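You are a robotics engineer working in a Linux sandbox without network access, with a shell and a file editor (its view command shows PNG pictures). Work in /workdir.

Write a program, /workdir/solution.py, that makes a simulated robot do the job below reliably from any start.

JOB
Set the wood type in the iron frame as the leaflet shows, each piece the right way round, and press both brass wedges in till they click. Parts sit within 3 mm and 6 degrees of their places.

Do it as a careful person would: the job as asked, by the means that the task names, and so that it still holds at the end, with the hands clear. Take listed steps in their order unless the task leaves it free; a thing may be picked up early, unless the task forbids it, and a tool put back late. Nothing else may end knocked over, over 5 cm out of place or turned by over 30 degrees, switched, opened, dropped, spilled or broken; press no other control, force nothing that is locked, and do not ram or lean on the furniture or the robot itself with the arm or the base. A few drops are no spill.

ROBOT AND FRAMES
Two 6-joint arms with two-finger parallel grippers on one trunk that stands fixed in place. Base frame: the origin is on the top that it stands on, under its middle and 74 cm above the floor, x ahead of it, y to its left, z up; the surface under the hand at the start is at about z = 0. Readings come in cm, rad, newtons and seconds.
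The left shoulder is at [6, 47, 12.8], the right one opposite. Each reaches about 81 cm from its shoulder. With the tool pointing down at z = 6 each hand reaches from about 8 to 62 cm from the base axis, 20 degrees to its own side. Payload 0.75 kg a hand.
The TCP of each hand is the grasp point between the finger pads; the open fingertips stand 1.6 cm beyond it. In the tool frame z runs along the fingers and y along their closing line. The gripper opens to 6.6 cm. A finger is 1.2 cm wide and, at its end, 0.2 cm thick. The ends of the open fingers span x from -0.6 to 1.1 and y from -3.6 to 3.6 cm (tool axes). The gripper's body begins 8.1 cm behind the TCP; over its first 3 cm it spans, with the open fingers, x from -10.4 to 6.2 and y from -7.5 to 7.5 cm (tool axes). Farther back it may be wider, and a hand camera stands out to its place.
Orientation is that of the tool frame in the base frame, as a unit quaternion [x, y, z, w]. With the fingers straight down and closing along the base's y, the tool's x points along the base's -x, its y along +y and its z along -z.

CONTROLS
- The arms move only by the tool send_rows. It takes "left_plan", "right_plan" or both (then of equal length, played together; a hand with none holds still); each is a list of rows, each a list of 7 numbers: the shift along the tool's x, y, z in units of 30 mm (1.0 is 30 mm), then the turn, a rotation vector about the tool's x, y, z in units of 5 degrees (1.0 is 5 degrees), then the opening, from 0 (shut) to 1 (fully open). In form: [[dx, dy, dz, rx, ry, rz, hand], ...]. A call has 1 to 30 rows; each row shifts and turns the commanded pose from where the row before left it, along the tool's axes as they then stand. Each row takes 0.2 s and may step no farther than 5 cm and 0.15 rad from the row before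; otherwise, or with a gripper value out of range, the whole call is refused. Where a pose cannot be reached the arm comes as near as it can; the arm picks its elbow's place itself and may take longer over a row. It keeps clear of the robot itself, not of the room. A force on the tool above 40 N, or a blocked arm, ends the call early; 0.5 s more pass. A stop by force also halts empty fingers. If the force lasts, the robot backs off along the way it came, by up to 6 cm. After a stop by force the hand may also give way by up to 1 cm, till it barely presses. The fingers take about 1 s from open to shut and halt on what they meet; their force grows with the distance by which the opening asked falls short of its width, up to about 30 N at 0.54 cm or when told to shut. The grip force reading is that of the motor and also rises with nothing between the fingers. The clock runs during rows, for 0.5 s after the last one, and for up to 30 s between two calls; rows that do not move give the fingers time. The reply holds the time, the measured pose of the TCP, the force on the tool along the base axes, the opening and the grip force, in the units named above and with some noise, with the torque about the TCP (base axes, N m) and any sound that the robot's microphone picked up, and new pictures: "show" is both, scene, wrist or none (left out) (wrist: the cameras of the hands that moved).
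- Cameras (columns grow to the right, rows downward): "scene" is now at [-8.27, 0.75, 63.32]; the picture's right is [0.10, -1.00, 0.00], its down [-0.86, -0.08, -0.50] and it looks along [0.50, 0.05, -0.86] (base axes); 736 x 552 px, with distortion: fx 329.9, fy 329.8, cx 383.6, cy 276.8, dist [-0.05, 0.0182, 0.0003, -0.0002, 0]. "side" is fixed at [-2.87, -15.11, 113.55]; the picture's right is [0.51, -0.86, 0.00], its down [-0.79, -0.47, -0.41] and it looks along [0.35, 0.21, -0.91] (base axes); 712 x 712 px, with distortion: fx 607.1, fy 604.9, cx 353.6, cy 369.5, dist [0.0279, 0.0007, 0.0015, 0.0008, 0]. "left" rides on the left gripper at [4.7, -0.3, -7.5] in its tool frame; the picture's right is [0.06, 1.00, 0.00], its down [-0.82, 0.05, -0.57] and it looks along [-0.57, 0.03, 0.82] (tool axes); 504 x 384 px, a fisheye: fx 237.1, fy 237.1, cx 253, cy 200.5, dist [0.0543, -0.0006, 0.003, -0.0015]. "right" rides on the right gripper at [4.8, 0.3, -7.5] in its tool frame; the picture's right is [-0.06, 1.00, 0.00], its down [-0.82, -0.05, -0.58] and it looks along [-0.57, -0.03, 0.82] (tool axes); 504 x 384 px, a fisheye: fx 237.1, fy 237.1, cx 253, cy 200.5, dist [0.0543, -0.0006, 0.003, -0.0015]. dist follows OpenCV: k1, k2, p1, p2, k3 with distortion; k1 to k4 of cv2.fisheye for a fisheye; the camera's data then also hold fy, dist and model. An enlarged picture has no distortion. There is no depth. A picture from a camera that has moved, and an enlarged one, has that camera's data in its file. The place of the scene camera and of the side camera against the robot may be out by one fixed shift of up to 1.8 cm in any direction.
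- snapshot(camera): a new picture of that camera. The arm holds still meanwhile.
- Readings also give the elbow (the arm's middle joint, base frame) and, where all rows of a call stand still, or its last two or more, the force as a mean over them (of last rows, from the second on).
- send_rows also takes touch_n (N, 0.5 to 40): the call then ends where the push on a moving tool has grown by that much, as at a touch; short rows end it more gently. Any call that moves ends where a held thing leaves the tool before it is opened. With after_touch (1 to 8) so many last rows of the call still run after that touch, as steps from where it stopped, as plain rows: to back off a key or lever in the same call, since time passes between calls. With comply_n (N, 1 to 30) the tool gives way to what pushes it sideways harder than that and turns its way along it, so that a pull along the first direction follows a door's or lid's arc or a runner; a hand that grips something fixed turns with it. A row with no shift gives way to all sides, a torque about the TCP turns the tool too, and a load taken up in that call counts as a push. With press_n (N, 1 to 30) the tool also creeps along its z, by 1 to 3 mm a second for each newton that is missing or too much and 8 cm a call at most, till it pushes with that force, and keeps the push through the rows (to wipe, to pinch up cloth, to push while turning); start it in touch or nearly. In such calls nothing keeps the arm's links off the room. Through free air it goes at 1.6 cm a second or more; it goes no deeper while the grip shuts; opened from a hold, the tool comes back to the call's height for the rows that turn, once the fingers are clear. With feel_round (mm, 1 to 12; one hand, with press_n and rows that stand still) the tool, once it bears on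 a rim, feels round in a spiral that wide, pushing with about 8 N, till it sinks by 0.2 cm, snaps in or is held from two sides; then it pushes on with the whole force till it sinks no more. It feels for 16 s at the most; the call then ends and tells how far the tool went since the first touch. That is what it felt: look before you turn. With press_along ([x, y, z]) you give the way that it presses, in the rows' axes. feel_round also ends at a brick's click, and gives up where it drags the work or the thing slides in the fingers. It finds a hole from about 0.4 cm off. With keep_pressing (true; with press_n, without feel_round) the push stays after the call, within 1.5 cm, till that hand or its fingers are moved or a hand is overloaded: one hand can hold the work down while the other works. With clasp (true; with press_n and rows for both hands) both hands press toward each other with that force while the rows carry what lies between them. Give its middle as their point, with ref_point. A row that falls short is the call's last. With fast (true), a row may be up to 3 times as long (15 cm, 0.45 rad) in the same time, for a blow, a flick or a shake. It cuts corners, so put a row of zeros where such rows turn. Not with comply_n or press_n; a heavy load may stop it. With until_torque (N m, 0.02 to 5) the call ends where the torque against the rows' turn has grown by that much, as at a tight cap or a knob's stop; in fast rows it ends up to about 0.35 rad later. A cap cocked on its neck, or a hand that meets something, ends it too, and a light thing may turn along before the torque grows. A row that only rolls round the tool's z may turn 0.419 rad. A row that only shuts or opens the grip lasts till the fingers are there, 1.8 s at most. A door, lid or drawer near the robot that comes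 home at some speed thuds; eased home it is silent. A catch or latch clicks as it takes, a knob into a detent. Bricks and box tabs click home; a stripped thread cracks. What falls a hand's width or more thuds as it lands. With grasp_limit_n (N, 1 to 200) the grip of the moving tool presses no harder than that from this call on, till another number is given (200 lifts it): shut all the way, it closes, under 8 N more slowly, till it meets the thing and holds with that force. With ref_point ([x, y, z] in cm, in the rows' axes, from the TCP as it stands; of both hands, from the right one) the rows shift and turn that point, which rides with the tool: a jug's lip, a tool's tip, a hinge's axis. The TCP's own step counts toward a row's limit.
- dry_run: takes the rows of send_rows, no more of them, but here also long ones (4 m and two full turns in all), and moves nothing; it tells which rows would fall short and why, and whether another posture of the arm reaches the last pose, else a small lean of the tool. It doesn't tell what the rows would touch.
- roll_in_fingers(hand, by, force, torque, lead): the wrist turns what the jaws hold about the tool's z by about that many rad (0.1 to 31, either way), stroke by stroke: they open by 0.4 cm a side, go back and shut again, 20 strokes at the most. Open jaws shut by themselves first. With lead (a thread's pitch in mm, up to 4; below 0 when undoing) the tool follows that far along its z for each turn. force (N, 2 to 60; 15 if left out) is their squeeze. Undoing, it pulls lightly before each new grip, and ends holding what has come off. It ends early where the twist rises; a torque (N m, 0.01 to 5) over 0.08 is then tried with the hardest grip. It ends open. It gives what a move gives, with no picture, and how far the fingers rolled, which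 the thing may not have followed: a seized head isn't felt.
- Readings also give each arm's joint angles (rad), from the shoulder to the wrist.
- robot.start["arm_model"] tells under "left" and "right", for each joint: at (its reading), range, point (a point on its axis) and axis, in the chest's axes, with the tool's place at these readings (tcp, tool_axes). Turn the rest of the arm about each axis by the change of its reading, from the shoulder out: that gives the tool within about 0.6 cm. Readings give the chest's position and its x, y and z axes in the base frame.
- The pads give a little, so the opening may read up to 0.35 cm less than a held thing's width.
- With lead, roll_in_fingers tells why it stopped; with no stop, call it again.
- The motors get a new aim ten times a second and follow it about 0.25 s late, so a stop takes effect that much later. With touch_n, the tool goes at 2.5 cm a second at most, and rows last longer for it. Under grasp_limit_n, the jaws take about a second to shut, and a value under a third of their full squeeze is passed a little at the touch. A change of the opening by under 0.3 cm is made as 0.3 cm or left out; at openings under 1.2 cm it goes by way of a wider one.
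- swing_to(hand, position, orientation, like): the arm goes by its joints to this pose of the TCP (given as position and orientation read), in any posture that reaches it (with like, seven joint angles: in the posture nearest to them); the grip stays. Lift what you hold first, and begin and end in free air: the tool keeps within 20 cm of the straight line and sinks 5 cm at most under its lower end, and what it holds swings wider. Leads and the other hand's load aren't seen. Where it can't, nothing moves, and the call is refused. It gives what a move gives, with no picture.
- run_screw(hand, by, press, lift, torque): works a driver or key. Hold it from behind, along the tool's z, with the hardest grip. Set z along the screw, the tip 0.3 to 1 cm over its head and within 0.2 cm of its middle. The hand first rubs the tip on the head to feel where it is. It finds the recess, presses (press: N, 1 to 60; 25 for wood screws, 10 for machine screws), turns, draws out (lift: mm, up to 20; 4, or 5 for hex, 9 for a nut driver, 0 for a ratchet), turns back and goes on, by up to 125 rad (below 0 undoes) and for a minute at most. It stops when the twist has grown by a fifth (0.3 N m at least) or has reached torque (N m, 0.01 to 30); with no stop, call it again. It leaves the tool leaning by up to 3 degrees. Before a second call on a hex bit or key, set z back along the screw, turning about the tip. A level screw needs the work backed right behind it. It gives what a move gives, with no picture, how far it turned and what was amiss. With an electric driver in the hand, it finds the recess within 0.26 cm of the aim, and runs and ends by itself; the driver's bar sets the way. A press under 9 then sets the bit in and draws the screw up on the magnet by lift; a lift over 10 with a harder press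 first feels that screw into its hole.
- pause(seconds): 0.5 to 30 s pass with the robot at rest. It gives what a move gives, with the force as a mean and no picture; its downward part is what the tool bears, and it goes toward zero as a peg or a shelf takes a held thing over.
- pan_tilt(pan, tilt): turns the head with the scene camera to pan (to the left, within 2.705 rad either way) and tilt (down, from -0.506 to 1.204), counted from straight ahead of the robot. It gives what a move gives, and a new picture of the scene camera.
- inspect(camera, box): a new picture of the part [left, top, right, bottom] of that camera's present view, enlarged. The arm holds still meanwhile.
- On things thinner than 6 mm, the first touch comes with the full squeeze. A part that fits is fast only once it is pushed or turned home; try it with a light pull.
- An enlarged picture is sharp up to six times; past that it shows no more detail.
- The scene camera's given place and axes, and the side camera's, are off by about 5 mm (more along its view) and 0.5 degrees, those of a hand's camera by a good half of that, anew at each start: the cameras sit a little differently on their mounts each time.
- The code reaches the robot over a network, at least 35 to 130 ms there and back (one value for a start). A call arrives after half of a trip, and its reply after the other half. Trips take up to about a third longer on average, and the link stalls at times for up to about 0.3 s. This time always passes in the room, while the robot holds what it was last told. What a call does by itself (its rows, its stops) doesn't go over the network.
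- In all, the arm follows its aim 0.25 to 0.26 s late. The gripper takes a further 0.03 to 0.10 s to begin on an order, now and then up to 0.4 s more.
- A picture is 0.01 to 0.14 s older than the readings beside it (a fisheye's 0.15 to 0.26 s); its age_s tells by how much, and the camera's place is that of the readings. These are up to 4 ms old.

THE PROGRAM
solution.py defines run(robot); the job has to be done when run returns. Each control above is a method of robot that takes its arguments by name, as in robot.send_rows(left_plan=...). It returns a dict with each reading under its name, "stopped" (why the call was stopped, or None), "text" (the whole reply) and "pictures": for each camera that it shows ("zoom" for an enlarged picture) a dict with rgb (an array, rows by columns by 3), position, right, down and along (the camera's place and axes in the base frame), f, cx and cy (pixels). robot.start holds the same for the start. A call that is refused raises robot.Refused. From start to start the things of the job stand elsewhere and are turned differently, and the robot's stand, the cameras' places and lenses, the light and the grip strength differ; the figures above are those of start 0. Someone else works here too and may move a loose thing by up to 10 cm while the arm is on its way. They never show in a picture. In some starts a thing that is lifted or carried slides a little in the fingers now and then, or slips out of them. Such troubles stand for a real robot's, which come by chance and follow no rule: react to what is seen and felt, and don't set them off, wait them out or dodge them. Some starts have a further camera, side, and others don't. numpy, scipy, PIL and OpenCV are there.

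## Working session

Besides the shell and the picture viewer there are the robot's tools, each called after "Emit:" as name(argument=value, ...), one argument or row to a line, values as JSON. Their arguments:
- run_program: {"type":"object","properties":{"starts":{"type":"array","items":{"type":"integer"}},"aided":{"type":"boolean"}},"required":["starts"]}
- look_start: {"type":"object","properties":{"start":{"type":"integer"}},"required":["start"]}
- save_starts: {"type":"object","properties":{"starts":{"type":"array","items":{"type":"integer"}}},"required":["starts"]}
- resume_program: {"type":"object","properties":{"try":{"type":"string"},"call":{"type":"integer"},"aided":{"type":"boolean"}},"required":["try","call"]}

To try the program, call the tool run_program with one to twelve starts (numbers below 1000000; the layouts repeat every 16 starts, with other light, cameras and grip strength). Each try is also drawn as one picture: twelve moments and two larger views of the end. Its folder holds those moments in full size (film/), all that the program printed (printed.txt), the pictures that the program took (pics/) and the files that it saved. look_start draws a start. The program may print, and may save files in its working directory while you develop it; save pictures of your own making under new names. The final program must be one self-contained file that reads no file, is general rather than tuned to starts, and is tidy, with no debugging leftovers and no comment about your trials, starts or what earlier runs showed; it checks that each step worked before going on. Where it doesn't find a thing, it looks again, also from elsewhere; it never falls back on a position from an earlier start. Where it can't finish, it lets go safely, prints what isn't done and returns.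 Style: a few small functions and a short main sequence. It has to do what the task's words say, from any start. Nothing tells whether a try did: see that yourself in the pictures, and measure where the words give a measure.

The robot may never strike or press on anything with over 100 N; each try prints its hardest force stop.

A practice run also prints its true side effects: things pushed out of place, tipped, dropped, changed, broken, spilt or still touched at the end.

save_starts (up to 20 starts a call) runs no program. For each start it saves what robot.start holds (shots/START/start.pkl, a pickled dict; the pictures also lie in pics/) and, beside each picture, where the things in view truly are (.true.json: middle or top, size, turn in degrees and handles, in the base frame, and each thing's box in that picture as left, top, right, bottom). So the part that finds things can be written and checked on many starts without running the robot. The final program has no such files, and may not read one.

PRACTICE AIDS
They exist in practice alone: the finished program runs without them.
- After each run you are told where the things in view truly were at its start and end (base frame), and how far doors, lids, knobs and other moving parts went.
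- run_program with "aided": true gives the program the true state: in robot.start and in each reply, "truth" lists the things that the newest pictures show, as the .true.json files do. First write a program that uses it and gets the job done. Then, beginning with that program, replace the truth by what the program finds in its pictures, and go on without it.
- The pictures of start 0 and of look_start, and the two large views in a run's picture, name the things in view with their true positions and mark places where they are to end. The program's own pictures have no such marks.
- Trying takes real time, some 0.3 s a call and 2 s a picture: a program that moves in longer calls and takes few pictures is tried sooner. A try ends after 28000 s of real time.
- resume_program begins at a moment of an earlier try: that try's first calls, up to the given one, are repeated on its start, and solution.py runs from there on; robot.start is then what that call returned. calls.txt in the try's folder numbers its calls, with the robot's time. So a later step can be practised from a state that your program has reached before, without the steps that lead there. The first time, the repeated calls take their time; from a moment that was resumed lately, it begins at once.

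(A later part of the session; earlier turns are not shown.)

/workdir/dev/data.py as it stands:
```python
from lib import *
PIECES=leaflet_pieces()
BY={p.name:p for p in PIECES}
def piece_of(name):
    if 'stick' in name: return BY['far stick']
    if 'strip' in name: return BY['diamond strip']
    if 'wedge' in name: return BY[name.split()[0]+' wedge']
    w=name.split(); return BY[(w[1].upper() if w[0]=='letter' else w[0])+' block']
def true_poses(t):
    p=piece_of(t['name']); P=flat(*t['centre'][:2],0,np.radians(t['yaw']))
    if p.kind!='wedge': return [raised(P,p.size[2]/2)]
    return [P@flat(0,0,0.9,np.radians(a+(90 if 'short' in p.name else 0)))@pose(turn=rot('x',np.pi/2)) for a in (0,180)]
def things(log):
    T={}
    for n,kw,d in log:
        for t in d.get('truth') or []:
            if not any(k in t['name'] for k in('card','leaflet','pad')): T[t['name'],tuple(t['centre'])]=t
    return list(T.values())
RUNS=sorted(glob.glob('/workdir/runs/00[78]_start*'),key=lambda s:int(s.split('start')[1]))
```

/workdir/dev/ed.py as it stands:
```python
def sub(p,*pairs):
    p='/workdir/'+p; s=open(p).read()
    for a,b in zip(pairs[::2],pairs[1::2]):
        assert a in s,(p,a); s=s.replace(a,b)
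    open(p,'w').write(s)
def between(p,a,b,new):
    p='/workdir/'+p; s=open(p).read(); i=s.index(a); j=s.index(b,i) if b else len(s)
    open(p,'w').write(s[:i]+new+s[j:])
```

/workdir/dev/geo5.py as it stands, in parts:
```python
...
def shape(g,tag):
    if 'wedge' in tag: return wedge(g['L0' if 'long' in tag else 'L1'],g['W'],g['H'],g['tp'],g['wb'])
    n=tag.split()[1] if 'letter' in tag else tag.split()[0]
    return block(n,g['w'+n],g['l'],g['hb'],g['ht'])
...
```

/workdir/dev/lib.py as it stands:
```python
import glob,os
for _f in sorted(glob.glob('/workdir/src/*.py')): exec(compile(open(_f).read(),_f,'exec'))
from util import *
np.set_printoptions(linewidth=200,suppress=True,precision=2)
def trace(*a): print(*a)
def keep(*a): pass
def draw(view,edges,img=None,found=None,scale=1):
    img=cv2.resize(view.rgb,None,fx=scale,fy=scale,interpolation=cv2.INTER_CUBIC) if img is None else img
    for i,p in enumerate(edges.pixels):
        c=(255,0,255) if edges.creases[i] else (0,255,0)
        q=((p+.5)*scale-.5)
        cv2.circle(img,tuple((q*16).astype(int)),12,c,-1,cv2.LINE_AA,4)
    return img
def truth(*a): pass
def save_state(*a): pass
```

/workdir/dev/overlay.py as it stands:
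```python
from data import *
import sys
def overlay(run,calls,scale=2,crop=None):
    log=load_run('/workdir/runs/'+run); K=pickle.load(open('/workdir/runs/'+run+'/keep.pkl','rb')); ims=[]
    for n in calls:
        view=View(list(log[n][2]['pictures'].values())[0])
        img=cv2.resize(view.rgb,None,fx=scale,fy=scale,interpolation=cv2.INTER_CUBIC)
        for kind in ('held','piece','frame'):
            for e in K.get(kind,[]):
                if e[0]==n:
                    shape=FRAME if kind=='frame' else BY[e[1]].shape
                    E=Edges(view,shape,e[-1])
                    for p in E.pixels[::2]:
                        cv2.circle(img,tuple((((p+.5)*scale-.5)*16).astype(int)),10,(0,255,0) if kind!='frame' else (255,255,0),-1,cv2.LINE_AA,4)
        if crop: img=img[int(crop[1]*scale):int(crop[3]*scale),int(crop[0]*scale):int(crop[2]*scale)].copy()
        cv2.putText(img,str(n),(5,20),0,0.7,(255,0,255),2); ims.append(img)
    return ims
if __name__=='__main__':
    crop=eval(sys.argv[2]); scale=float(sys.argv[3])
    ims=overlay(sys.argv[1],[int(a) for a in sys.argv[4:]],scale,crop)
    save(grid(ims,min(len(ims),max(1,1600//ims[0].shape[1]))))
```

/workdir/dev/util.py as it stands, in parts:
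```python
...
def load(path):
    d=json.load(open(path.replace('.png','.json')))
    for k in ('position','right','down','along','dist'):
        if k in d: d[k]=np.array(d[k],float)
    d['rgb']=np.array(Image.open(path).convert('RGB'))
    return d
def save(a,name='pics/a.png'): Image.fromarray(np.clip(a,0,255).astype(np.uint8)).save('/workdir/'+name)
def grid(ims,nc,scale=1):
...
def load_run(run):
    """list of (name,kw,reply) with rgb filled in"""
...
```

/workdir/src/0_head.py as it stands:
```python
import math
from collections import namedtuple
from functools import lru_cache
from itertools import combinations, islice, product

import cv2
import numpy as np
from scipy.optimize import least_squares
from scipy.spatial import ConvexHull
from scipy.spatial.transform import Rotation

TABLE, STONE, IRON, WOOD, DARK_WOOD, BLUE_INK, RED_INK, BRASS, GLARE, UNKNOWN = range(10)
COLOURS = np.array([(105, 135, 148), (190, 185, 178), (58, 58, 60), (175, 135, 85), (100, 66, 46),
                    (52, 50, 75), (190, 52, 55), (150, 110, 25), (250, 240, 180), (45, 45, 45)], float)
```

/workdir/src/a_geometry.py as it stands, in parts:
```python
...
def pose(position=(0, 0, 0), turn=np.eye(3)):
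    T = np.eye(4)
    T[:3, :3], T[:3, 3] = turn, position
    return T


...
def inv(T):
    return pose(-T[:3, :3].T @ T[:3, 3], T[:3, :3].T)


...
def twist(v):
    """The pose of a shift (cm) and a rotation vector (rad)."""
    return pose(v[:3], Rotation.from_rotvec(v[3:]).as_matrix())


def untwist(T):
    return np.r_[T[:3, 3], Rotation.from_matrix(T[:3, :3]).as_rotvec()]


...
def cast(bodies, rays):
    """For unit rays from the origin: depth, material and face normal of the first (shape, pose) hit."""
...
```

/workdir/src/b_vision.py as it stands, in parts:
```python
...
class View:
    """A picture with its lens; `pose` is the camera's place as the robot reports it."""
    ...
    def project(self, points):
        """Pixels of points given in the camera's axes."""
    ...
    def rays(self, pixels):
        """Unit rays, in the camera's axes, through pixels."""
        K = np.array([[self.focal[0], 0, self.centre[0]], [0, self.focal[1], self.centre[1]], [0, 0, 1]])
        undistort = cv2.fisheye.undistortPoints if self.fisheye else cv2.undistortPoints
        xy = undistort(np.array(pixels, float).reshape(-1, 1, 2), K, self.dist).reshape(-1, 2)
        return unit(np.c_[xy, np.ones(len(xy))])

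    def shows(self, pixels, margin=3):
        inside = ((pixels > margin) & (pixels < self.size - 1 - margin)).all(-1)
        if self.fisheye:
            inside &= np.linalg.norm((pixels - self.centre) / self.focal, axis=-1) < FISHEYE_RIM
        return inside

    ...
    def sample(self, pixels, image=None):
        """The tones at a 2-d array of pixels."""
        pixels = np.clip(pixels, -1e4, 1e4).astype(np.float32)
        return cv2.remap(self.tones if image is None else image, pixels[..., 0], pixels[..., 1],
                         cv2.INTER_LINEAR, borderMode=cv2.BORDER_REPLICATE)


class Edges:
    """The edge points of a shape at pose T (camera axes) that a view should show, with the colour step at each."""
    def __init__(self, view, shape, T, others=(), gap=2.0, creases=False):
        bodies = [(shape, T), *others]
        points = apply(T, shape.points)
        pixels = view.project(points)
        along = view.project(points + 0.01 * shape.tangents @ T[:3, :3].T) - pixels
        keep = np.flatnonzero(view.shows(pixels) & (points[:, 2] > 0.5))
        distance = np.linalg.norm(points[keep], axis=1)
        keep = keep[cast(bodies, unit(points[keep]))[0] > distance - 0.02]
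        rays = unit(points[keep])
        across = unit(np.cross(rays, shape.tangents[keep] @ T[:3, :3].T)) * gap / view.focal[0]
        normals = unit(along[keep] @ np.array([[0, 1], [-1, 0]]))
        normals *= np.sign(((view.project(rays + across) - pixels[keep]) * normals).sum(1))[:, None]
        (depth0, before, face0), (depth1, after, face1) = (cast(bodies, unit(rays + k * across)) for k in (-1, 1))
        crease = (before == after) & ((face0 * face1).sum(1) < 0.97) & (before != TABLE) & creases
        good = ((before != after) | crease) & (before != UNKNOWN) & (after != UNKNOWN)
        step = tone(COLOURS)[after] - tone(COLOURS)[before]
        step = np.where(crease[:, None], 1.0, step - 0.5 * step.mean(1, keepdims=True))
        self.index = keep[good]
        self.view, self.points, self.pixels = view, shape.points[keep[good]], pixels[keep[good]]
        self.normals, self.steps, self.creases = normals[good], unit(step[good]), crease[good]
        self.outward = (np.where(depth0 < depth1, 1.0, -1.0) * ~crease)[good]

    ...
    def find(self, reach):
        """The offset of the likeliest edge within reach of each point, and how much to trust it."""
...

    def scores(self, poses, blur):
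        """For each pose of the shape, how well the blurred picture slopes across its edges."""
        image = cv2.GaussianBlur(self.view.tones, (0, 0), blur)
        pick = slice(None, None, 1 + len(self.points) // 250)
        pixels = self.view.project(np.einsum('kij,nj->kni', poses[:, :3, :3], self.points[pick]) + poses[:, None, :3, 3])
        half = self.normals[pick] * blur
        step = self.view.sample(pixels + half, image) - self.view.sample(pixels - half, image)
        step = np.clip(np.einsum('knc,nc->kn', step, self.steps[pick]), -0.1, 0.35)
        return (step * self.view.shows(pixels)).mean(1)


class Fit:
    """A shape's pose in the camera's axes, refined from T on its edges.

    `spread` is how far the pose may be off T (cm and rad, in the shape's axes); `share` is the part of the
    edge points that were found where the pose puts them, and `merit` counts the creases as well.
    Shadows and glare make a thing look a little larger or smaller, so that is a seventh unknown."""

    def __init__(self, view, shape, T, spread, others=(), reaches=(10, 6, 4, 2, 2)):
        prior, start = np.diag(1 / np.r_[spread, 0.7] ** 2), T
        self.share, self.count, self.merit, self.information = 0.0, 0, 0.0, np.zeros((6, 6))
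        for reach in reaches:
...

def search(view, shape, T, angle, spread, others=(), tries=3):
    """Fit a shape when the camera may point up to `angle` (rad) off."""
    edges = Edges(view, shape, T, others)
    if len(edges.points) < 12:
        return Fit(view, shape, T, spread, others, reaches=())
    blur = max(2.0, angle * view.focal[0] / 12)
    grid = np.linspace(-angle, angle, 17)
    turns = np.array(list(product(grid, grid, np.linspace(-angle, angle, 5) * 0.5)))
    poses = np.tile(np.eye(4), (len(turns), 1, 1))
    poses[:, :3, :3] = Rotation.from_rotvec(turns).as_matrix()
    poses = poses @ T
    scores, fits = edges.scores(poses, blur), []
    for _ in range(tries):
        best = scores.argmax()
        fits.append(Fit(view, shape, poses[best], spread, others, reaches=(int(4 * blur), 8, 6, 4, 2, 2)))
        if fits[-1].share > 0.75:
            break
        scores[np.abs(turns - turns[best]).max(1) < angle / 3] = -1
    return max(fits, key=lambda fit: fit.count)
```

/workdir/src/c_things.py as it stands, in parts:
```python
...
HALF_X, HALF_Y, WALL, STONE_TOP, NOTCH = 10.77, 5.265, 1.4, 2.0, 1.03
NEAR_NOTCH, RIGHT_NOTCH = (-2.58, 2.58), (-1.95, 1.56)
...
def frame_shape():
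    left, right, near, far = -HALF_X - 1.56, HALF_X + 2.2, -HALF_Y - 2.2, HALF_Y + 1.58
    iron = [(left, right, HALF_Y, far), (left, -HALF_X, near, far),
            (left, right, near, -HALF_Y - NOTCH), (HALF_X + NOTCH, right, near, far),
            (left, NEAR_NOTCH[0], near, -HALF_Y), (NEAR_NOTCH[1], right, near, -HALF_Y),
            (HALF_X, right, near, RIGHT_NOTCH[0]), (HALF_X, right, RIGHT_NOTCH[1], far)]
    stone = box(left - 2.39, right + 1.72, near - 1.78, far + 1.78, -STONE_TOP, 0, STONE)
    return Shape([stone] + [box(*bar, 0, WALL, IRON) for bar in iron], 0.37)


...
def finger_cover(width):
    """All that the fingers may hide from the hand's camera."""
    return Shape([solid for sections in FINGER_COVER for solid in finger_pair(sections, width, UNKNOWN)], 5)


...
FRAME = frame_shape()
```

View /workdir/pics/a.png

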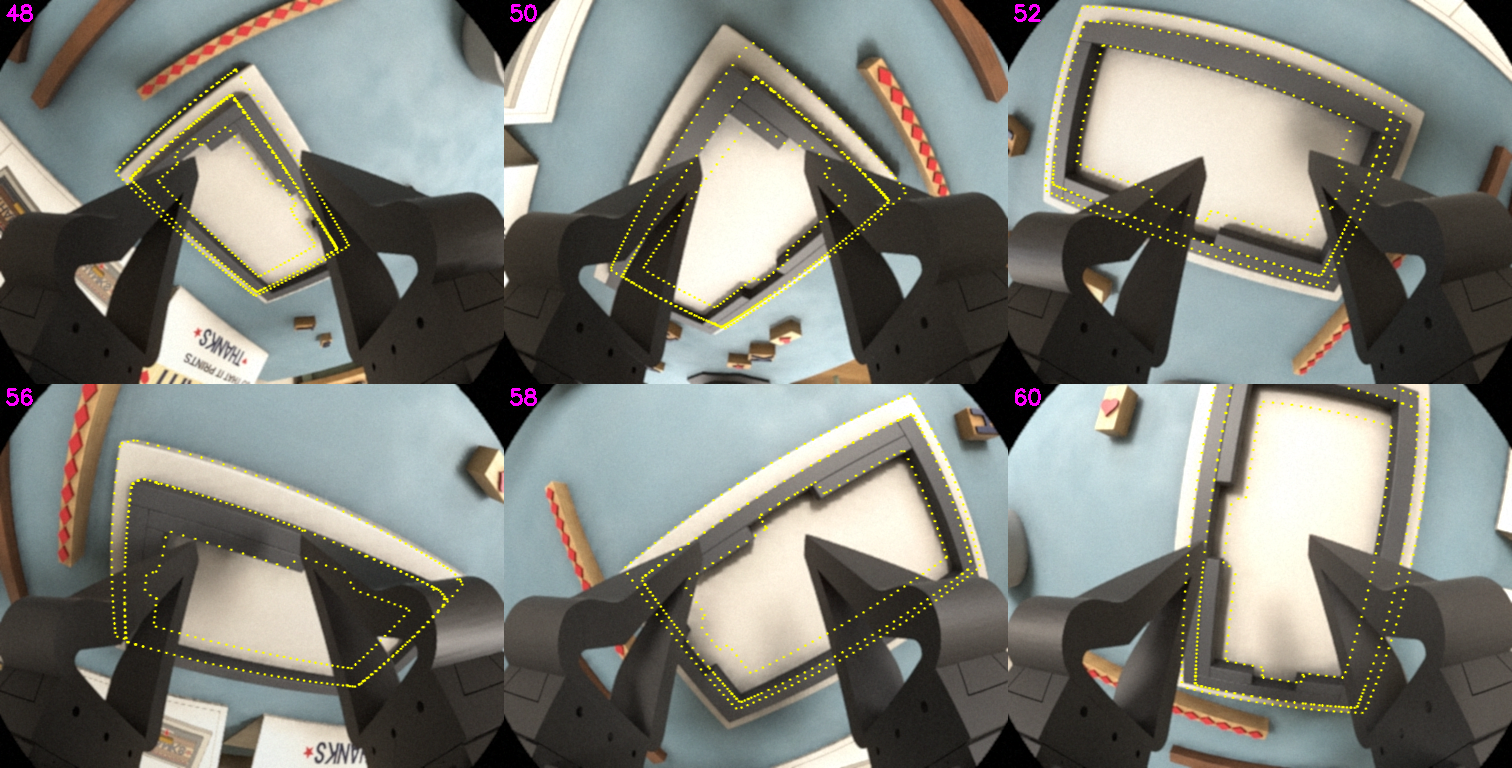

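```bash
cd /workdir; cat dev/tail_p1.py dev/tail_p2.py | head -60; for r in runs/*; do echo $r $(ls $r/pics 2>/dev/null | sed 's/.*_//' | grep png | sort | uniq -c | tr '\n' ' '); done; du -sh runs; df -h /workdir | tail -1
```

```text
def _main(robot):
    arms=[Arm(robot,s) for s in ('left','right')]
    for a in arms:
        q=a.joints_for(pose((27,a.shoulder[1],32),DOWN))
        up=a.joints_for(raised(a.pose,max(0,30-a.pose[2,3])))
        a.follow(a.line(a.aim,up,3)+a.line(up,q,3)); trace(a.side,a.miss())
    for pan in (0.6,-0.6,0):
        r=robot.pan_tilt(pan=pan,tilt=1.0)
    v=View(r['pictures']['scene'])
    if robot.start.get('truth'):
        T=[t for t in r['truth'] if 'wedge' in t['name']]+[t for t in r['truth'] if 'block' in t['name']][::2]+[t for t in r['truth'] if 'stri' in t['name']]
        for t in T:
            c=v.project(apply(inv(v.pose),t['centre'])); h=np.array([92,69])
            c=np.clip(c,h,v.size-h)
            robot.inspect(camera='scene',box=[int(x) for x in np.r_[c-h,c+h]])
def raw(arm, commands):
    poses = [arm.tool(q) for q in [arm.command] + list(commands)]
    units = np.r_[[3.0] * 3, [np.radians(5)] * 3]
    rows = [[*(untwist(inv(A) @ B) / units), arm.opening / FULL_WIDTH] for A, B in zip(poses, poses[1:])]
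    arm.command = np.array(commands[-1])
    return arm.send(rows)
def ease(a,b,n): return [a+(b-a)*t for t in (1-np.cos(np.linspace(0,np.pi,n+1)[1:]))/2]
def _main(robot):
    bench = Bench(robot)
    for arm in bench.arms: park(bench, arm)
    arm = bench.arms[1]
    rng=np.random.default_rng(0)
    for place in ((38,4,12),(27,-15,12)):
        T=pose(place, rot('z',np.pi/2)@DOWN@rot('y',0.1))
        q0=arm.joints_for(T); trace('q0',q0)
        arm.follow(arm.line(arm.aim,q0,3))
        for k in range(4): arm.take(robot.pause(seconds=0.5))
        c0=arm.command.copy()
        # slow hysteresis loops of all joints at once, eased steps
        amp=np.array([2,8,6,2,2,2])/1000
        for k in [1]*6+[-1]*12+[1]*6:
            raw(arm, ease(arm.command,arm.command+k*amp,3)+[arm.command+k*amp]*2)
        # dither
        f=np.array([3.5,3.5+12*1.1,9.5,3.7,3.7,3.7])/1000
        for half in (1,2):
          for trial in range(8):
            c=c0+rng.normal(size=6)*0.006
            amps=np.linspace(1.5,0.5,12 if half==1 else 10)
            seq=[]
            for i,a in enumerate(amps): seq+=[c+(-1)**i*a*f]*half
            raw(arm, seq+[c]*2)
            arm.take(robot.pause(seconds=0.5))
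        arm.aim=arm.joints
runs/002_start0 1 left.png 1 right.png 3 scene.png 1 side.png 9 zoom.png
runs/003_start0 5 left.png 1 right.png 2 scene.png 1 side.png 3 zoom.png
runs/004_start0 1 left.png 1 right.png 2 scene.png 2 side.png 28 zoom.png
runs/005_start0 42 left.png 43 right.png 2 scene.png 1 side.png 29 zoom.png
runs/005_start16 42 left.png 43 right.png 2 scene.png 1 side.png 29 zoom.png
runs/006_start0 1 left.png 3 right.png 1 scene.png 1 side.png 1 zoom.png
runs/007_start1 1 left.png 1 right.png 4 scene.png 1 side.png 7 zoom.png
runs/007_start2 1 left.png 1 right.png 4 scene.png 1 side.png 7 zoom.png
runs/007_start3 1 left.png 1 right.png 4 scene.png 1 side.png 7 zoom.png
runs/007_start4 1 left.png 1 right.png 4 scene.png 1 side.png 7 zoom.png
runs/007_start5 1 left.png 1 right.png 4 scene.png 1 side.png 7 zoom.png
runs/007_start6 1 left.png 1 right.png 4 scene.png 1 side.png 7 zoom.png
runs/007_start7 1 left.png 1 right.png 4 scene.png 1 side.png 7 zoom.png
runs/007_start8 1 left.png 1 right.png 4 scene.png 1 side.png 7 zoom.png
runs/008_start10 1 left.png 1 right.png 4 scene.png 1 side.png 7 zoom.png
runs/008_start11 1 left.png 1 right.png 4 scene.png 1 side.png 7 zoom.png
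runs/008_start12 1 left.png 1 right.png 4 scene.png 1 side.png 7 zoom.png
runs/008_start13 1 left.png 1 right.png 4 scene.png 1 side.png 7 zoom.png
runs/008_start14 1 left.png 1 right.png 4 scene.png 1 side.png 7 zoom.png
runs/008_start15 1 left.png 1 right.png 4 scene.png 1 side.png 7 zoom.png
runs/008_start9 1 left.png 1 right.png 4 scene.png 1 side.png 7 zoom.png
runs/009_start0 9 left.png 14 right.png 5 scene.png 1 side.png 19 zoom.png
runs/010_start0 1 left.png 1 right.png 1 scene.png 1 side.png
runs/011_start0 9 left.png 9 right.png 5 scene.png 1 side.png 19 zoom.png
runs/012_start0 58 left.png 53 right.png 14 scene.png 1 side.png 63 zoom.png
runs/013_start0 62 left.png 29 right.png 3 scene.png 1 side.png 15 zoom.png
runs/014_start0 9 left.png 12 right.png 6 scene.png 1 side.png 54 zoom.png
runs/014_start1 47 left.png 61 right.png 6 scene.png 1 side.png 17 zoom.png
590M	runs
/dev/vda        252G  2.1G   80G   3% /
```

```bash
cd /workdir/dev; cp -r ../src /tmp/src_014; python - <<'E'
from ed import *
between('src/b_vision.py','    def scores(self','class Fit','''    def scores(self, poses, blur):
        """For each pose of the shape, how well the blurred picture slopes across its edges where nothing hides them."""
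        if not len(self.points):
            return np.zeros(len(poses))
        image = cv2.GaussianBlur(self.view.tones, (0, 0), blur)
        pick = slice(None, None, 1 + len(self.points) // 200)
        pixels = self.view.project(np.einsum('kij,nj->kni', poses[:, :3, :3], self.points[pick]) + poses[:, None, :3, 3])
        half = self.normals[pick] * blur
        step = self.view.sample(pixels + half, image) - self.view.sample(pixels - half, image)
        step = np.clip(np.einsum('knc,nc->kn', step, self.steps[pick]), -0.1, 0.35)
        return (step * self.view.sample(pixels / 4, self.clear)).mean(1)

    @cached_property
    def clear(self):
        """A picture, a quarter of the view's size, of where the other things leave the view free."""
        pixels = np.stack(np.meshgrid(*(np.arange(0, size, 4) for size in self.view.size)), -1)
        free = np.isinf(cast(self.others, self.view.rays(pixels))[0]).reshape(pixels.shape[:2])
        return (free & self.view.shows(pixels)).astype(np.float32)


''')
sub('src/b_vision.py',"        self.index = keep[good]\n        self.view, self.points, self.pixels = view, shape.points[keep[good]], pixels[keep[good]]","        self.view, self.others, self.points, self.pixels = view, others, shape.points[keep[good]], pixels[keep[good]]")
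sub('src/0_head.py','import lru_cache','import cached_property, lru_cache')
between('src/b_vision.py','def search(',None,'''def search(view, shape, T, angle, spread, others=(), tries=4):
    """Fit a shape when the camera may point up to `angle` (rad) off, by drawing poses ever closer round the best."""
    edges, random, fits = Edges(view, shape, T, others), np.random.default_rng(0), []
    while len(fits) < tries and not (fits and fits[-1].share > 0.85):
        mean, scatter = np.zeros(6), np.diag([8 * angle] * 3 + [angle / 2] * 3) ** 2
        for blur in np.geomspace(max(2.0, angle * view.focal[0] / (4 + 2 * len(fits))), 1.5, 7):
            steps = random.multivariate_normal(mean, scatter, 700)
            best = steps[np.argsort(-edges.scores(twist(steps) @ T, blur))[:35]]
            mean, scatter = best.mean(0), 1.4 * np.cov(best.T)
        fits.append(Fit(view, shape, twist(best[0]) @ T, spread, others, reaches=(10, 6, 4, 2, 2)))
    return max(fits, key=lambda fit: fit.share * min(fit.count, 100))
''')
sub('src/a_geometry.py','''    """The pose of a shift (cm) and a rotation vector (rad)."""
    return pose(v[:3], Rotation.from_rotvec(v[3:]).as_matrix())''','''    """The pose of a shift (cm) and a rotation vector (rad), or those of many."""
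    T = np.tile(np.eye(4), (*v.shape[:-1], 1, 1))
    T[..., :3, 3], T[..., :3, :3] = v[..., :3], Rotation.from_rotvec(v[..., 3:]).as_matrix()
    return T''')
E
cat > t_search.py <<'E'
from data import *
import time,sys
rng=np.random.default_rng(1)
tot=[]
for run in sys.argv[1:]:
    log=load_run('/workdir/runs/'+run); K=pickle.load(open(f'/workdir/runs/{run}/keep.pkl','rb')); S=pickle.load(open(f'/workdir/runs/{run}/states.pkl','rb'))
    st=pickle.loads(S[min(k for k in S if k!='start')])
    for n,P in [e for e in K['frame'] if e[0]<72]:
        side,pic=list(log[n][2]['pictures'].items())[0]; view=View(pic)
        a=[a for a in st['arms'] if a['side']==side][0]
        others=[(finger_cover(4.5),inv(a['mount']))]
        T0=inv(view.pose)@st['bench']['frame']
        t=time.time(); ref=search(view,FRAME,T0,0.14,[2.8]*3+[0.21]*3,others); t=time.time()-t
        res=[]
        for k in range(5):
            T=twist(rng.normal(size=6)*[.8,.8,.8,.045,.045,.045])@ref.pose
            f=search(view,FRAME,T,0.14,[2.8]*3+[0.21]*3,others); e=np.linalg.norm((inv(f.pose)-inv(ref.pose))[:3,3]); res.append((f.share,e)); tot.append(e<0.4)
        print(run,n,side,'%.2f %d %.1fs'%(ref.share,ref.count,t),untwist(ref.pose@inv(T0))*[1,1,1,57,57,57],' '.join('%.2f/%.1f'%r for r in res))
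print(np.mean(tot))
E
python t_search.py 014_start0 014_start1
```

```text
014_start0 24 left 0.84 442 1.1s [-0.56  1.01 -0.75  3.61  1.1  -2.48] 0.84/0.0 0.84/0.0 0.84/0.0 0.84/0.0 0.84/0.0
014_start0 26 left 0.97 434 0.3s [-0.94 -0.16 -0.9   0.39  3.62 -0.79] 0.97/0.0 0.97/0.0 0.97/0.0 0.97/0.0 0.97/0.0
014_start0 29 left 0.88 392 0.3s [ 0.12 -0.87 -0.66 -1.48  2.57 -1.15] 0.88/0.0 0.88/0.0 0.88/0.0 0.88/0.0 0.88/0.0
014_start0 32 left 0.83 273 1.0s [-0.94  0.06 -1.13  1.78  2.69 -1.3 ] 0.83/0.0 0.83/0.0 0.83/0.0 0.83/0.0 0.83/0.0
014_start0 35 left 0.88 508 0.3s [-0.36  0.88 -0.4   2.4   0.13 -3.05] 0.88/0.0 0.88/0.0 0.88/0.0 0.88/0.0 0.88/0.0
014_start0 37 left 0.94 401 0.3s [ 0.21  0.68 -0.72  1.35 -0.15 -3.77] 0.94/0.0 0.94/0.0 0.94/0.0 0.94/0.0 0.94/0.0
014_start0 39 left 0.96 494 0.3s [ 0.58 -0.16 -0.54 -0.92 -0.47 -3.74] 0.96/0.0 0.96/0.0 0.96/0.0 0.96/0.0 0.96/0.0
014_start0 42 left 0.96 380 0.2s [-0.84  0.79 -0.55  3.18  1.8  -1.95] 0.96/0.0 0.96/0.0 0.96/0.0 0.96/0.0 0.96/0.0
014_start0 48 right 0.65 419 1.2s [-0.12 -2.68 -0.58 -2.57 -0.22 -3.67] 0.65/0.0 0.65/0.0 0.65/0.0 0.65/0.0 0.65/0.0
014_start0 50 right 0.64 312 1.0s [ 0.67 -0.97 -0.22 -0.72  1.2  -2.24] 0.56/1.6 0.64/0.0 0.64/0.0 0.64/0.0 0.64/0.0
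014_start0 52 right 0.85 453 0.3s [ 0.24  1.11  0.68  0.93  1.2  -2.64] 0.85/0.0 0.85/0.0 0.85/0.0 0.85/0.0 0.85/0.0
014_start0 56 right 0.86 268 0.2s [-1.09 -1.16 -0.28 -0.93  1.42 -2.32] 0.86/0.0 0.86/0.0 0.87/0.0 0.86/0.0 0.86/0.0
014_start0 58 right 0.86 433 0.3s [-1.72 -0.26  0.45 -0.5   1.89 -1.78] 0.86/0.0 0.86/0.0 0.86/0.0 0.86/0.0 0.86/0.0
014_start0 60 right 0.79 341 1.0s [-1.47  0.92  0.61  0.37  2.4  -1.67] 0.79/0.0 0.79/0.0 0.79/0.0 0.79/0.0 0.79/0.0
014_start0 63 right 0.70 279 1.2s [-0.52 -1.54 -0.56 -1.12  1.55 -2.72] 0.71/0.0 0.59/0.5 0.71/0.0 0.73/0.2 0.58/0.2
014_start1 27 left 0.93 436 0.3s [-1.46 -0.83  0.44 -2.01  1.23  2.08] 0.93/0.0 0.93/0.0 0.93/0.0 0.93/0.0 0.93/0.0
014_start1 29 left 0.96 443 0.3s [ 0.25 -1.77 -0.09 -2.46 -2.07 -0.36] 0.96/0.0 0.96/0.0 0.96/0.0 0.96/0.0 0.96/0.0
014_start1 32 left 0.87 395 0.3s [ 1.67 -0.34  0.64  0.39 -3.19 -0.3 ] 0.88/0.0 0.87/0.0 0.87/0.0 0.88/0.0 0.87/0.0
014_start1 36 left 0.95 497 0.3s [-1.68  0.1   0.81 -0.1   2.14  3.12] 0.95/0.0 0.95/0.0 0.95/0.0 0.95/0.0 0.95/0.0
014_start1 39 left 0.94 380 0.2s [-0.95  1.8   0.84  2.62  2.16  2.36] 0.94/0.0 0.94/0.0 0.94/0.0 0.94/0.0 0.94/0.0
014_start1 41 left 0.98 578 0.3s [ 0.81  1.72  0.7   3.12 -0.56  1.92] 0.98/0.0 0.98/0.0 0.98/0.0 0.98/0.0 0.98/0.0
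014_start1 44 left 0.82 383 1.2s [-1.36 -0.73  0.3  -1.87  0.67  2.23] 0.82/0.0 0.82/0.0 0.82/0.0 0.82/0.0 0.82/0.0
014_start1 51 right 0.76 438 1.2s [ 0.82  0.49  0.25  3.55 -0.52  4.09] 0.76/0.0 0.76/0.0 0.76/0.0 0.76/0.0 0.76/0.0
014_start1 53 right 0.56 370 1.0s [ 0.65 -0.06  0.45 -1.73  0.26  4.65] 0.56/0.0 0.56/0.0 0.56/0.0 0.56/0.0 0.56/0.0
014_start1 55 right 0.84 431 1.1s [ 0.35 -0.25  0.86 -2.89 -1.4   3.9 ] 0.84/0.0 0.84/0.0 0.84/0.0 0.84/0.0 0.84/0.0
014_start1 58 right 0.82 482 1.3s [0.36 0.34 0.12 1.72 1.74 3.59] 0.82/0.0 0.82/0.0 0.82/0.0 0.82/0.0 0.82/0.0
014_start1 61 right 0.87 271 0.2s [ 0.89  0.22  0.13  3.57 -2.88  2.6 ] 0.87/0.0 0.87/0.0 0.87/0.0 0.87/0.0 0.87/0.0
014_start1 64 right 0.87 441 0.3s [ 0.63 -0.13 -0.06  3.06 -3.45  1.54] 0.87/0.0 0.87/0.0 0.87/0.0 0.87/0.0 0.87/0.0
014_start1 66 right 0.71 341 1.0s [ 0.16  0.4   0.85  1.64 -4.4   1.87] 0.71/0.0 0.71/0.0 0.71/0.0 0.71/0.0 0.71/0.0
014_start1 69 right 0.67 257 1.0s [ 0.81  0.44  0.29  3.3  -0.74  4.11] 0.67/0.0 0.67/0.0 0.67/0.0 0.67/0.0 0.67/0.0
0.9866666666666667
```

```bash
cd /workdir/dev; cat > t_tmp.py <<'E'
from data import *
ims=[]
for run,n in (('014_start1',53),('014_start0',50),('014_start0',63),('014_start1',69)):
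    log=load_run('/workdir/runs/'+run); S=pickle.load(open(f'/workdir/runs/{run}/states.pkl','rb'))
    st=pickle.loads(S[min(k for k in S if k!='start')])
    side,pic=list(log[n][2]['pictures'].items())[0]; view=View(pic)
    a=[a for a in st['arms'] if a['side']==side][0]
    others=[(finger_cover(4.5),inv(a['mount']))]
    ref=search(view,FRAME,inv(view.pose)@st['bench']['frame'],0.14,[2.8]*3+[0.21]*3,others)
    E=Edges(view,FRAME,ref.pose,others); off,tr=E.find(4); sc=1.6
    img=cv2.resize(view.rgb,None,fx=sc,fy=sc,interpolation=cv2.INTER_CUBIC)
    for p,o,t in zip(E.pixels,off,tr):
        c=(0,255,0) if abs(o)<1.2 and t>.2 else (255,0,0) if t>.2 else (0,0,255)
        cv2.circle(img,tuple((((p+.5)*sc-.5)*16).astype(int)),18,c,-1,cv2.LINE_AA,4)
    ims.append(img[:560,60:760])
save(grid(ims,2))
E
python t_tmp.py
```

```text
(no output)
```

View /workdir/pics/a.png

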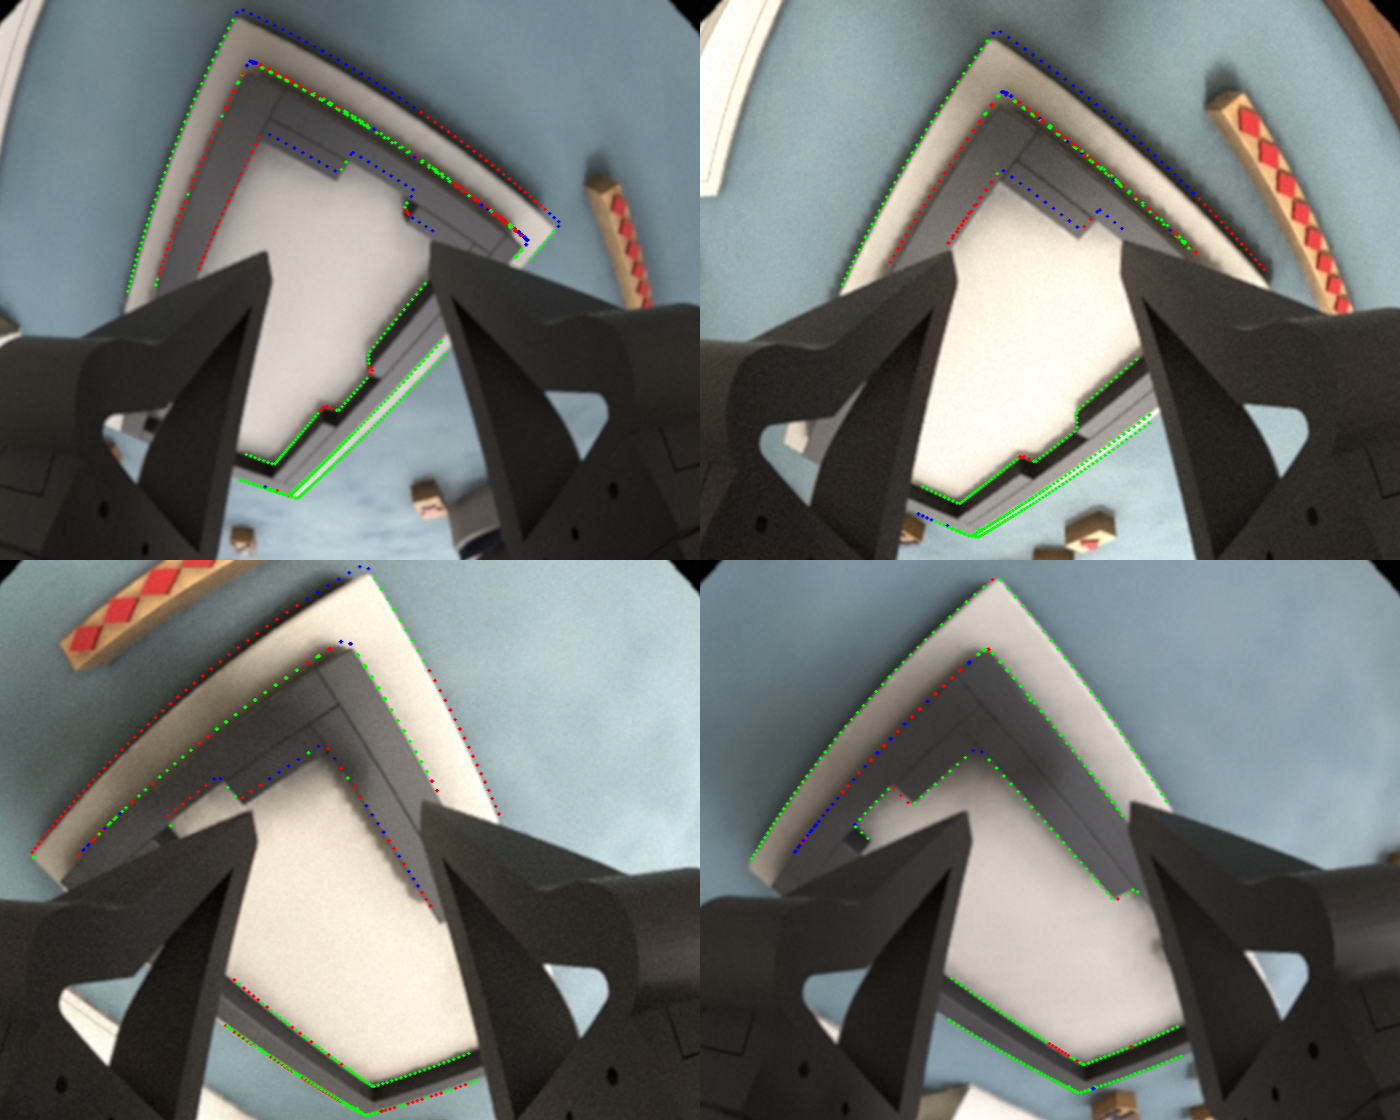

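```bash
cd /workdir/dev; python - <<'E'
from ed import *
between('src/c_things.py','    iron = [','    stone = box','''    notched_x, notched_y = HALF_X + NOTCH, -HALF_Y - NOTCH
    iron = [(left, right, HALF_Y, far), (left, -HALF_X, notched_y, HALF_Y), (left, right, near, notched_y),
            (notched_x, right, notched_y, HALF_Y), (-HALF_X, NEAR_NOTCH[0], notched_y, -HALF_Y),
            (NEAR_NOTCH[1], HALF_X, notched_y, -HALF_Y), (HALF_X, notched_x, notched_y, RIGHT_NOTCH[0]),
            (HALF_X, notched_x, RIGHT_NOTCH[1], HALF_Y)]
''')
sub('src/b_vision.py','gap=2.0','gap=1.0')
E
python t_search.py 014_start0 014_start1 | cut -c1-140; python t_tmp.py
```

```text
014_start0 24 left 0.87 387 0.3s [-0.99  0.57 -0.51  2.71  2.15 -1.71] 0.87/0.0 0.87/0.0 0.87/0.0 0.87/0.0 0.87/0.0
014_start0 26 left 0.98 344 0.3s [-0.95 -0.15 -0.9   0.42  3.66 -0.77] 0.98/0.0 0.98/0.0 0.98/0.0 0.98/0.0 0.98/0.0
014_start0 29 left 0.87 335 0.2s [ 0.13 -0.86 -0.66 -1.46  2.54 -1.15] 0.87/0.0 0.87/0.0 0.87/0.0 0.87/0.0 0.87/0.0
014_start0 32 left 0.82 235 0.9s [-0.95  0.03 -1.13  1.7   2.71 -1.29] 0.82/0.0 0.82/0.0 0.82/0.0 0.82/0.0 0.82/0.0
014_start0 35 left 0.89 385 0.3s [-0.43  0.85 -0.39  2.34  0.3  -2.93] 0.89/0.0 0.89/0.0 0.88/0.0 0.89/0.0 0.89/0.0
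014_start0 37 left 0.94 360 0.3s [ 0.19  0.69 -0.72  1.37 -0.08 -3.73] 0.94/0.0 0.94/0.0 0.94/0.0 0.94/0.0 0.94/0.0
014_start0 39 left 0.96 431 0.3s [ 0.58 -0.12 -0.54 -0.8  -0.47 -3.73] 0.96/0.0 0.96/0.0 0.96/0.0 0.96/0.0 0.96/0.0
014_start0 42 left 0.94 305 0.3s [-0.86  0.76 -0.53  3.1   1.86 -1.92] 0.94/0.0 0.94/0.0 0.94/0.0 0.94/0.0 0.94/0.0
014_start0 48 right 0.79 376 1.0s [-0.39 -1.45 -0.53 -1.21  1.17 -2.57] 0.79/0.0 0.79/0.0 0.79/0.0 0.79/0.0 0.79/0.0
014_start0 50 right 0.81 266 1.3s [ 0.93 -0.25 -0.11  0.69  0.12 -3.2 ] 0.82/0.0 0.81/0.0 0.81/0.0 0.81/0.0 0.82/0.0
014_start0 52 right 0.83 378 1.0s [ 0.24  1.12  0.67  0.97  1.25 -2.65] 0.83/0.0 0.83/0.0 0.83/0.0 0.83/0.0 0.83/0.0
014_start0 56 right 0.83 200 0.7s [-1.13 -1.16 -0.27 -0.9   1.53 -2.25] 0.83/0.0 0.83/0.0 0.83/0.0 0.83/0.0 0.83/0.0
014_start0 58 right 0.87 358 0.3s [-1.72 -0.25  0.44 -0.51  1.88 -1.78] 0.87/0.0 0.87/0.0 0.87/0.0 0.87/0.0 0.87/0.0
014_start0 60 right 0.69 259 1.0s [-1.56  1.51  1.03  1.36  2.67 -1.81] 0.69/0.0 0.70/0.0 0.69/0.0 0.70/0.0 0.69/0.0
014_start0 63 right 0.67 232 0.9s [-0.39 -1.34 -0.3  -0.75  1.14 -2.47] 0.66/0.4 0.65/0.4 0.66/0.5 0.67/0.0 0.66/0.4
014_start1 27 left 0.92 367 0.2s [-1.46 -0.85  0.45 -2.05  1.23  2.05] 0.92/0.0 0.92/0.0 0.92/0.0 0.92/0.0 0.92/0.0
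014_start1 29 left 0.98 326 0.2s [ 0.24 -1.76 -0.09 -2.43 -2.06 -0.37] 0.98/0.0 0.98/0.0 0.98/0.0 0.98/0.0 0.98/0.0
014_start1 32 left 0.86 347 0.2s [ 1.7  -0.35  0.64  0.38 -3.3  -0.32] 0.86/0.0 0.86/0.0 0.86/0.0 0.86/0.0 0.86/0.0
014_start1 36 left 0.96 389 0.2s [-1.7   0.1   0.81 -0.08  2.19  3.18] 0.96/0.0 0.96/0.0 0.96/0.0 0.96/0.0 0.96/0.0
014_start1 39 left 0.94 353 0.2s [-0.95  1.8   0.83  2.63  2.18  2.38] 0.94/0.0 0.94/0.0 0.94/0.0 0.94/0.0 0.94/0.0
014_start1 41 left 0.98 470 0.3s [ 0.83  1.77  0.69  3.26 -0.63  1.92] 0.98/0.0 0.98/0.0 0.98/0.0 0.98/0.0 0.98/0.0
014_start1 44 left 0.89 324 0.2s [-1.42 -0.77  0.33 -2.    0.96  2.31] 0.88/0.0 0.88/0.0 0.88/0.0 0.88/0.0 0.88/0.0
014_start1 51 right 0.79 362 1.0s [ 0.65 -0.16  0.31  2.12 -0.09  3.96] 0.79/0.0 0.79/0.0 0.79/0.0 0.79/0.0 0.79/0.0
014_start1 53 right 0.79 333 0.9s [ 0.81  0.5   0.74 -0.77 -0.44  4.07] 0.80/0.0 0.79/0.0 0.79/0.0 0.79/0.0 0.79/0.0
014_start1 55 right 0.83 365 0.9s [ 0.3  -0.22  0.85 -2.81 -1.3   3.95] 0.83/0.0 0.82/0.0 0.82/0.0 0.83/0.0 0.82/0.0
014_start1 58 right 0.86 370 0.2s [0.39 0.37 0.11 1.77 1.66 3.6 ] 0.86/0.0 0.86/0.0 0.86/0.0 0.86/0.0 0.86/0.0
014_start1 61 right 0.84 201 0.7s [ 0.79  0.21  0.14  3.58 -2.66  2.68] 0.84/0.0 0.84/0.0 0.84/0.0 0.84/0.0 0.84/0.0
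014_start1 64 right 0.85 367 0.9s [ 0.62 -0.14 -0.06  3.02 -3.45  1.53] 0.85/0.0 0.85/0.0 0.85/0.0 0.85/0.0 0.85/0.0
014_start1 66 right 0.68 264 1.0s [ 0.25  0.38  0.81  1.55 -4.61  1.75] 0.68/0.0 0.68/0.0 0.68/0.0 0.68/0.0 0.68/0.0
014_start1 69 right 0.70 208 0.8s [ 0.78  0.39  0.32  3.21 -0.67  4.15] 0.70/0.0 0.70/0.0 0.70/0.0 0.70/0.0 0.70/0.0
0.9733333333333334
```

View /workdir/pics/a.png

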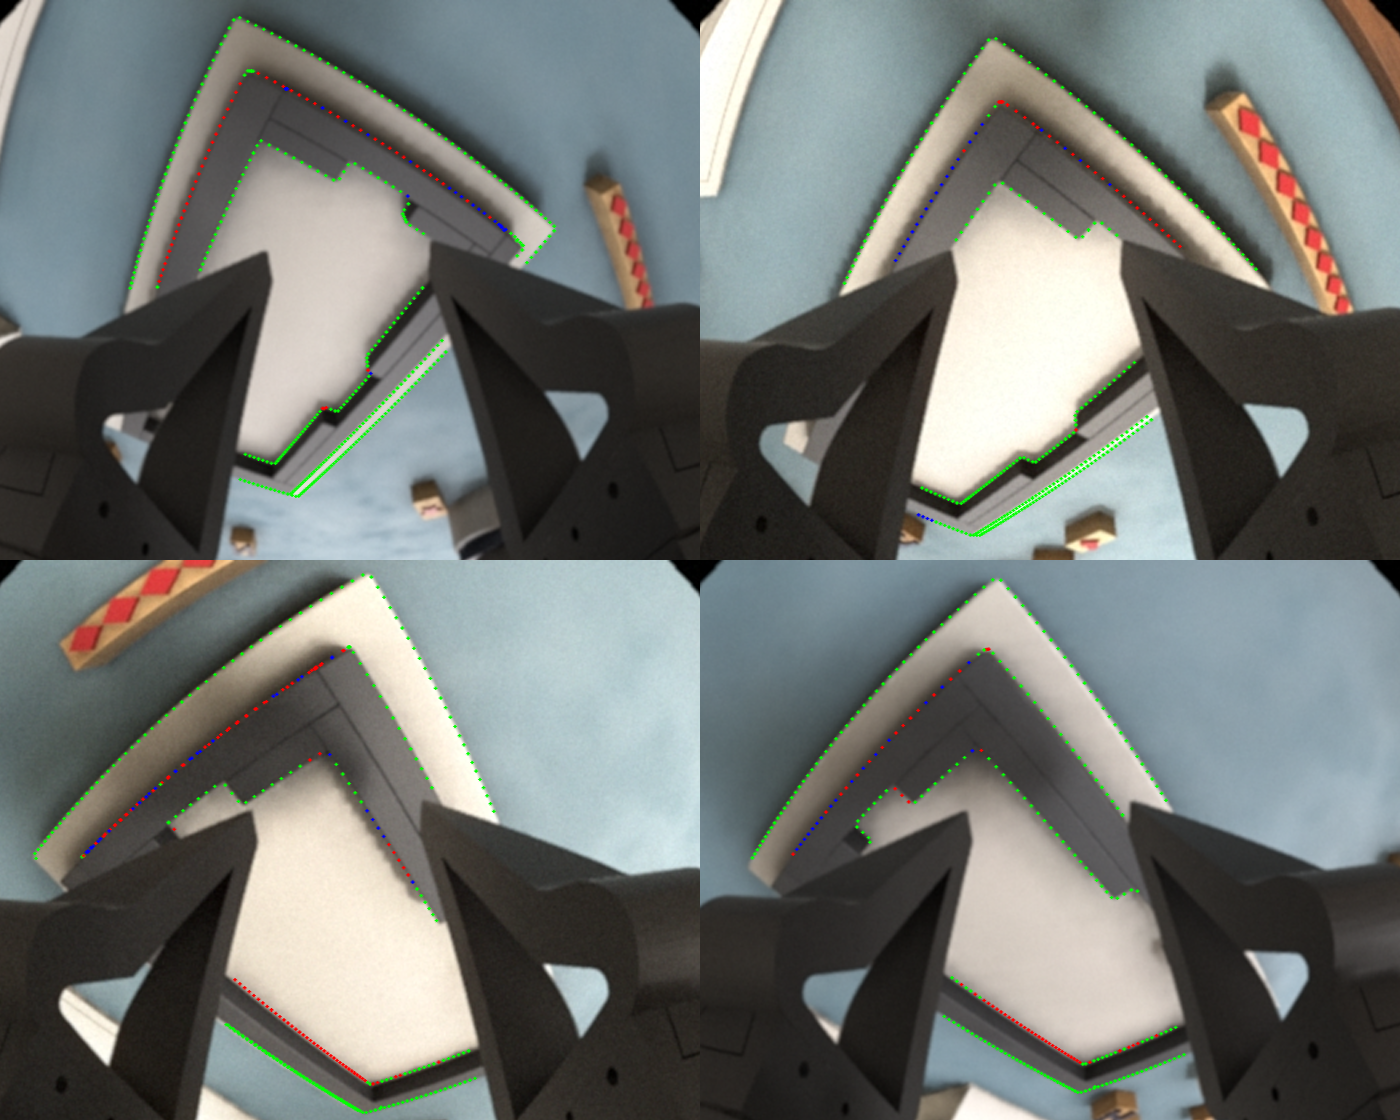

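```bash
cd /workdir/dev; grep -v -e match -e route -e settle ../runs/014_start1/trace.txt | grep -A22 "MOVE long" | cut -c1-180 | grep -v ^left_; python overlay.py 014_start1 "(130,40,390,260)" 2 524 531 540 542 551 557
```

```text
[472 961] MOVE long wedge right final 2.00 6.60 50.00 40.00
[475 972] piece long wedge 0.98 139 [ 27.68 -63.99   0.77] [ 0.1  -0.09 -0.13]
[484 999] piece long wedge 0.99 125 [ 27.74 -63.91   0.82] [0.06 0.08 0.04]
[487 1005] gripped long wedge 4.94 5.00 [-0.16 -0.05 -0.13  0.2  -0.06  0.08]
[493 1037] held long wedge 1.00 73 [-0.   -0.19 -0.   -8.35  0.    0.26]
[499 1046] held long wedge 1.00 73 [-0.   -0.19 -0.   -8.47  0.    0.18]
[499 1046] frame right 0.94 263 [-0.02 -0.01  0.02 -0.27  0.03  0.06]
[503 1052] touch [ 0.38 -0.17  0.62] [-0.23 -0.02  0.89] aim [-0.21  0.    0.77] [0.1 1.3 2.8] 2.10
[503 1052]    TRUE long brass wedge [24.8, -9.9, 4.3] 91.00 true-believed [-0.84 -0.88 -0.29]
[504 1053] touch [0.3  0.98 0.27] [0.21 0.05 1.  ] aim [0.59 0.   0.77] [ 2.8 12.1 -3.6] 2.13
[504 1053]    TRUE long brass wedge [24.8, -10.3, 4.5] 91.00 true-believed [-0.89 -0.95 -0.2 ]
[506 1061] touch [-0.19  0.68  0.17] [-0.01 -0.02  0.45] aim [0.3  0.   0.25] [ 1.4 -4.5 -1.4] 1.95
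[506 1061]    TRUE long brass wedge [24.8, -10.1, 3.9] 90.00 true-believed [-0.87 -0.89 -0.25]
[507 1062] touch [0.49 0.57 0.15] [-0.    0.09  0.36] aim [ 0.1  0.  -0.1] [0.5 6.  5.1] 1.96
[507 1062]    TRUE long brass wedge [24.8, -10.1, 3.8] 90.00 true-believed [-0.87 -0.99 -0.26]
[508 1062] held long wedge 1.00 73 [-0.   -0.1  -0.   -7.96  0.    0.24]
[508 1062] seated [-0.   -0.    0.37] [-0.02  0.57  0.21]
[511 1066] piece long wedge 0.91 96 [ 25.67 -10.97   3.23] [-0.03 -0.    0.13]
[511 1066] in frame long wedge [ -0.    -0.04   0.13   0.    -0.   178.82]
[511 1066]    TRUE long brass wedge [25.0, -10.1, 3.2] 90.00 true-believed [-0.87 -0.67 -0.03]
[514 1075] frame right 0.92 145 [-0.01  0.02 -0.06  0.05  0.11 -0.07]
[516 1080] press 6 [-0.02 -5.27  2.42] t: 1080.0
```

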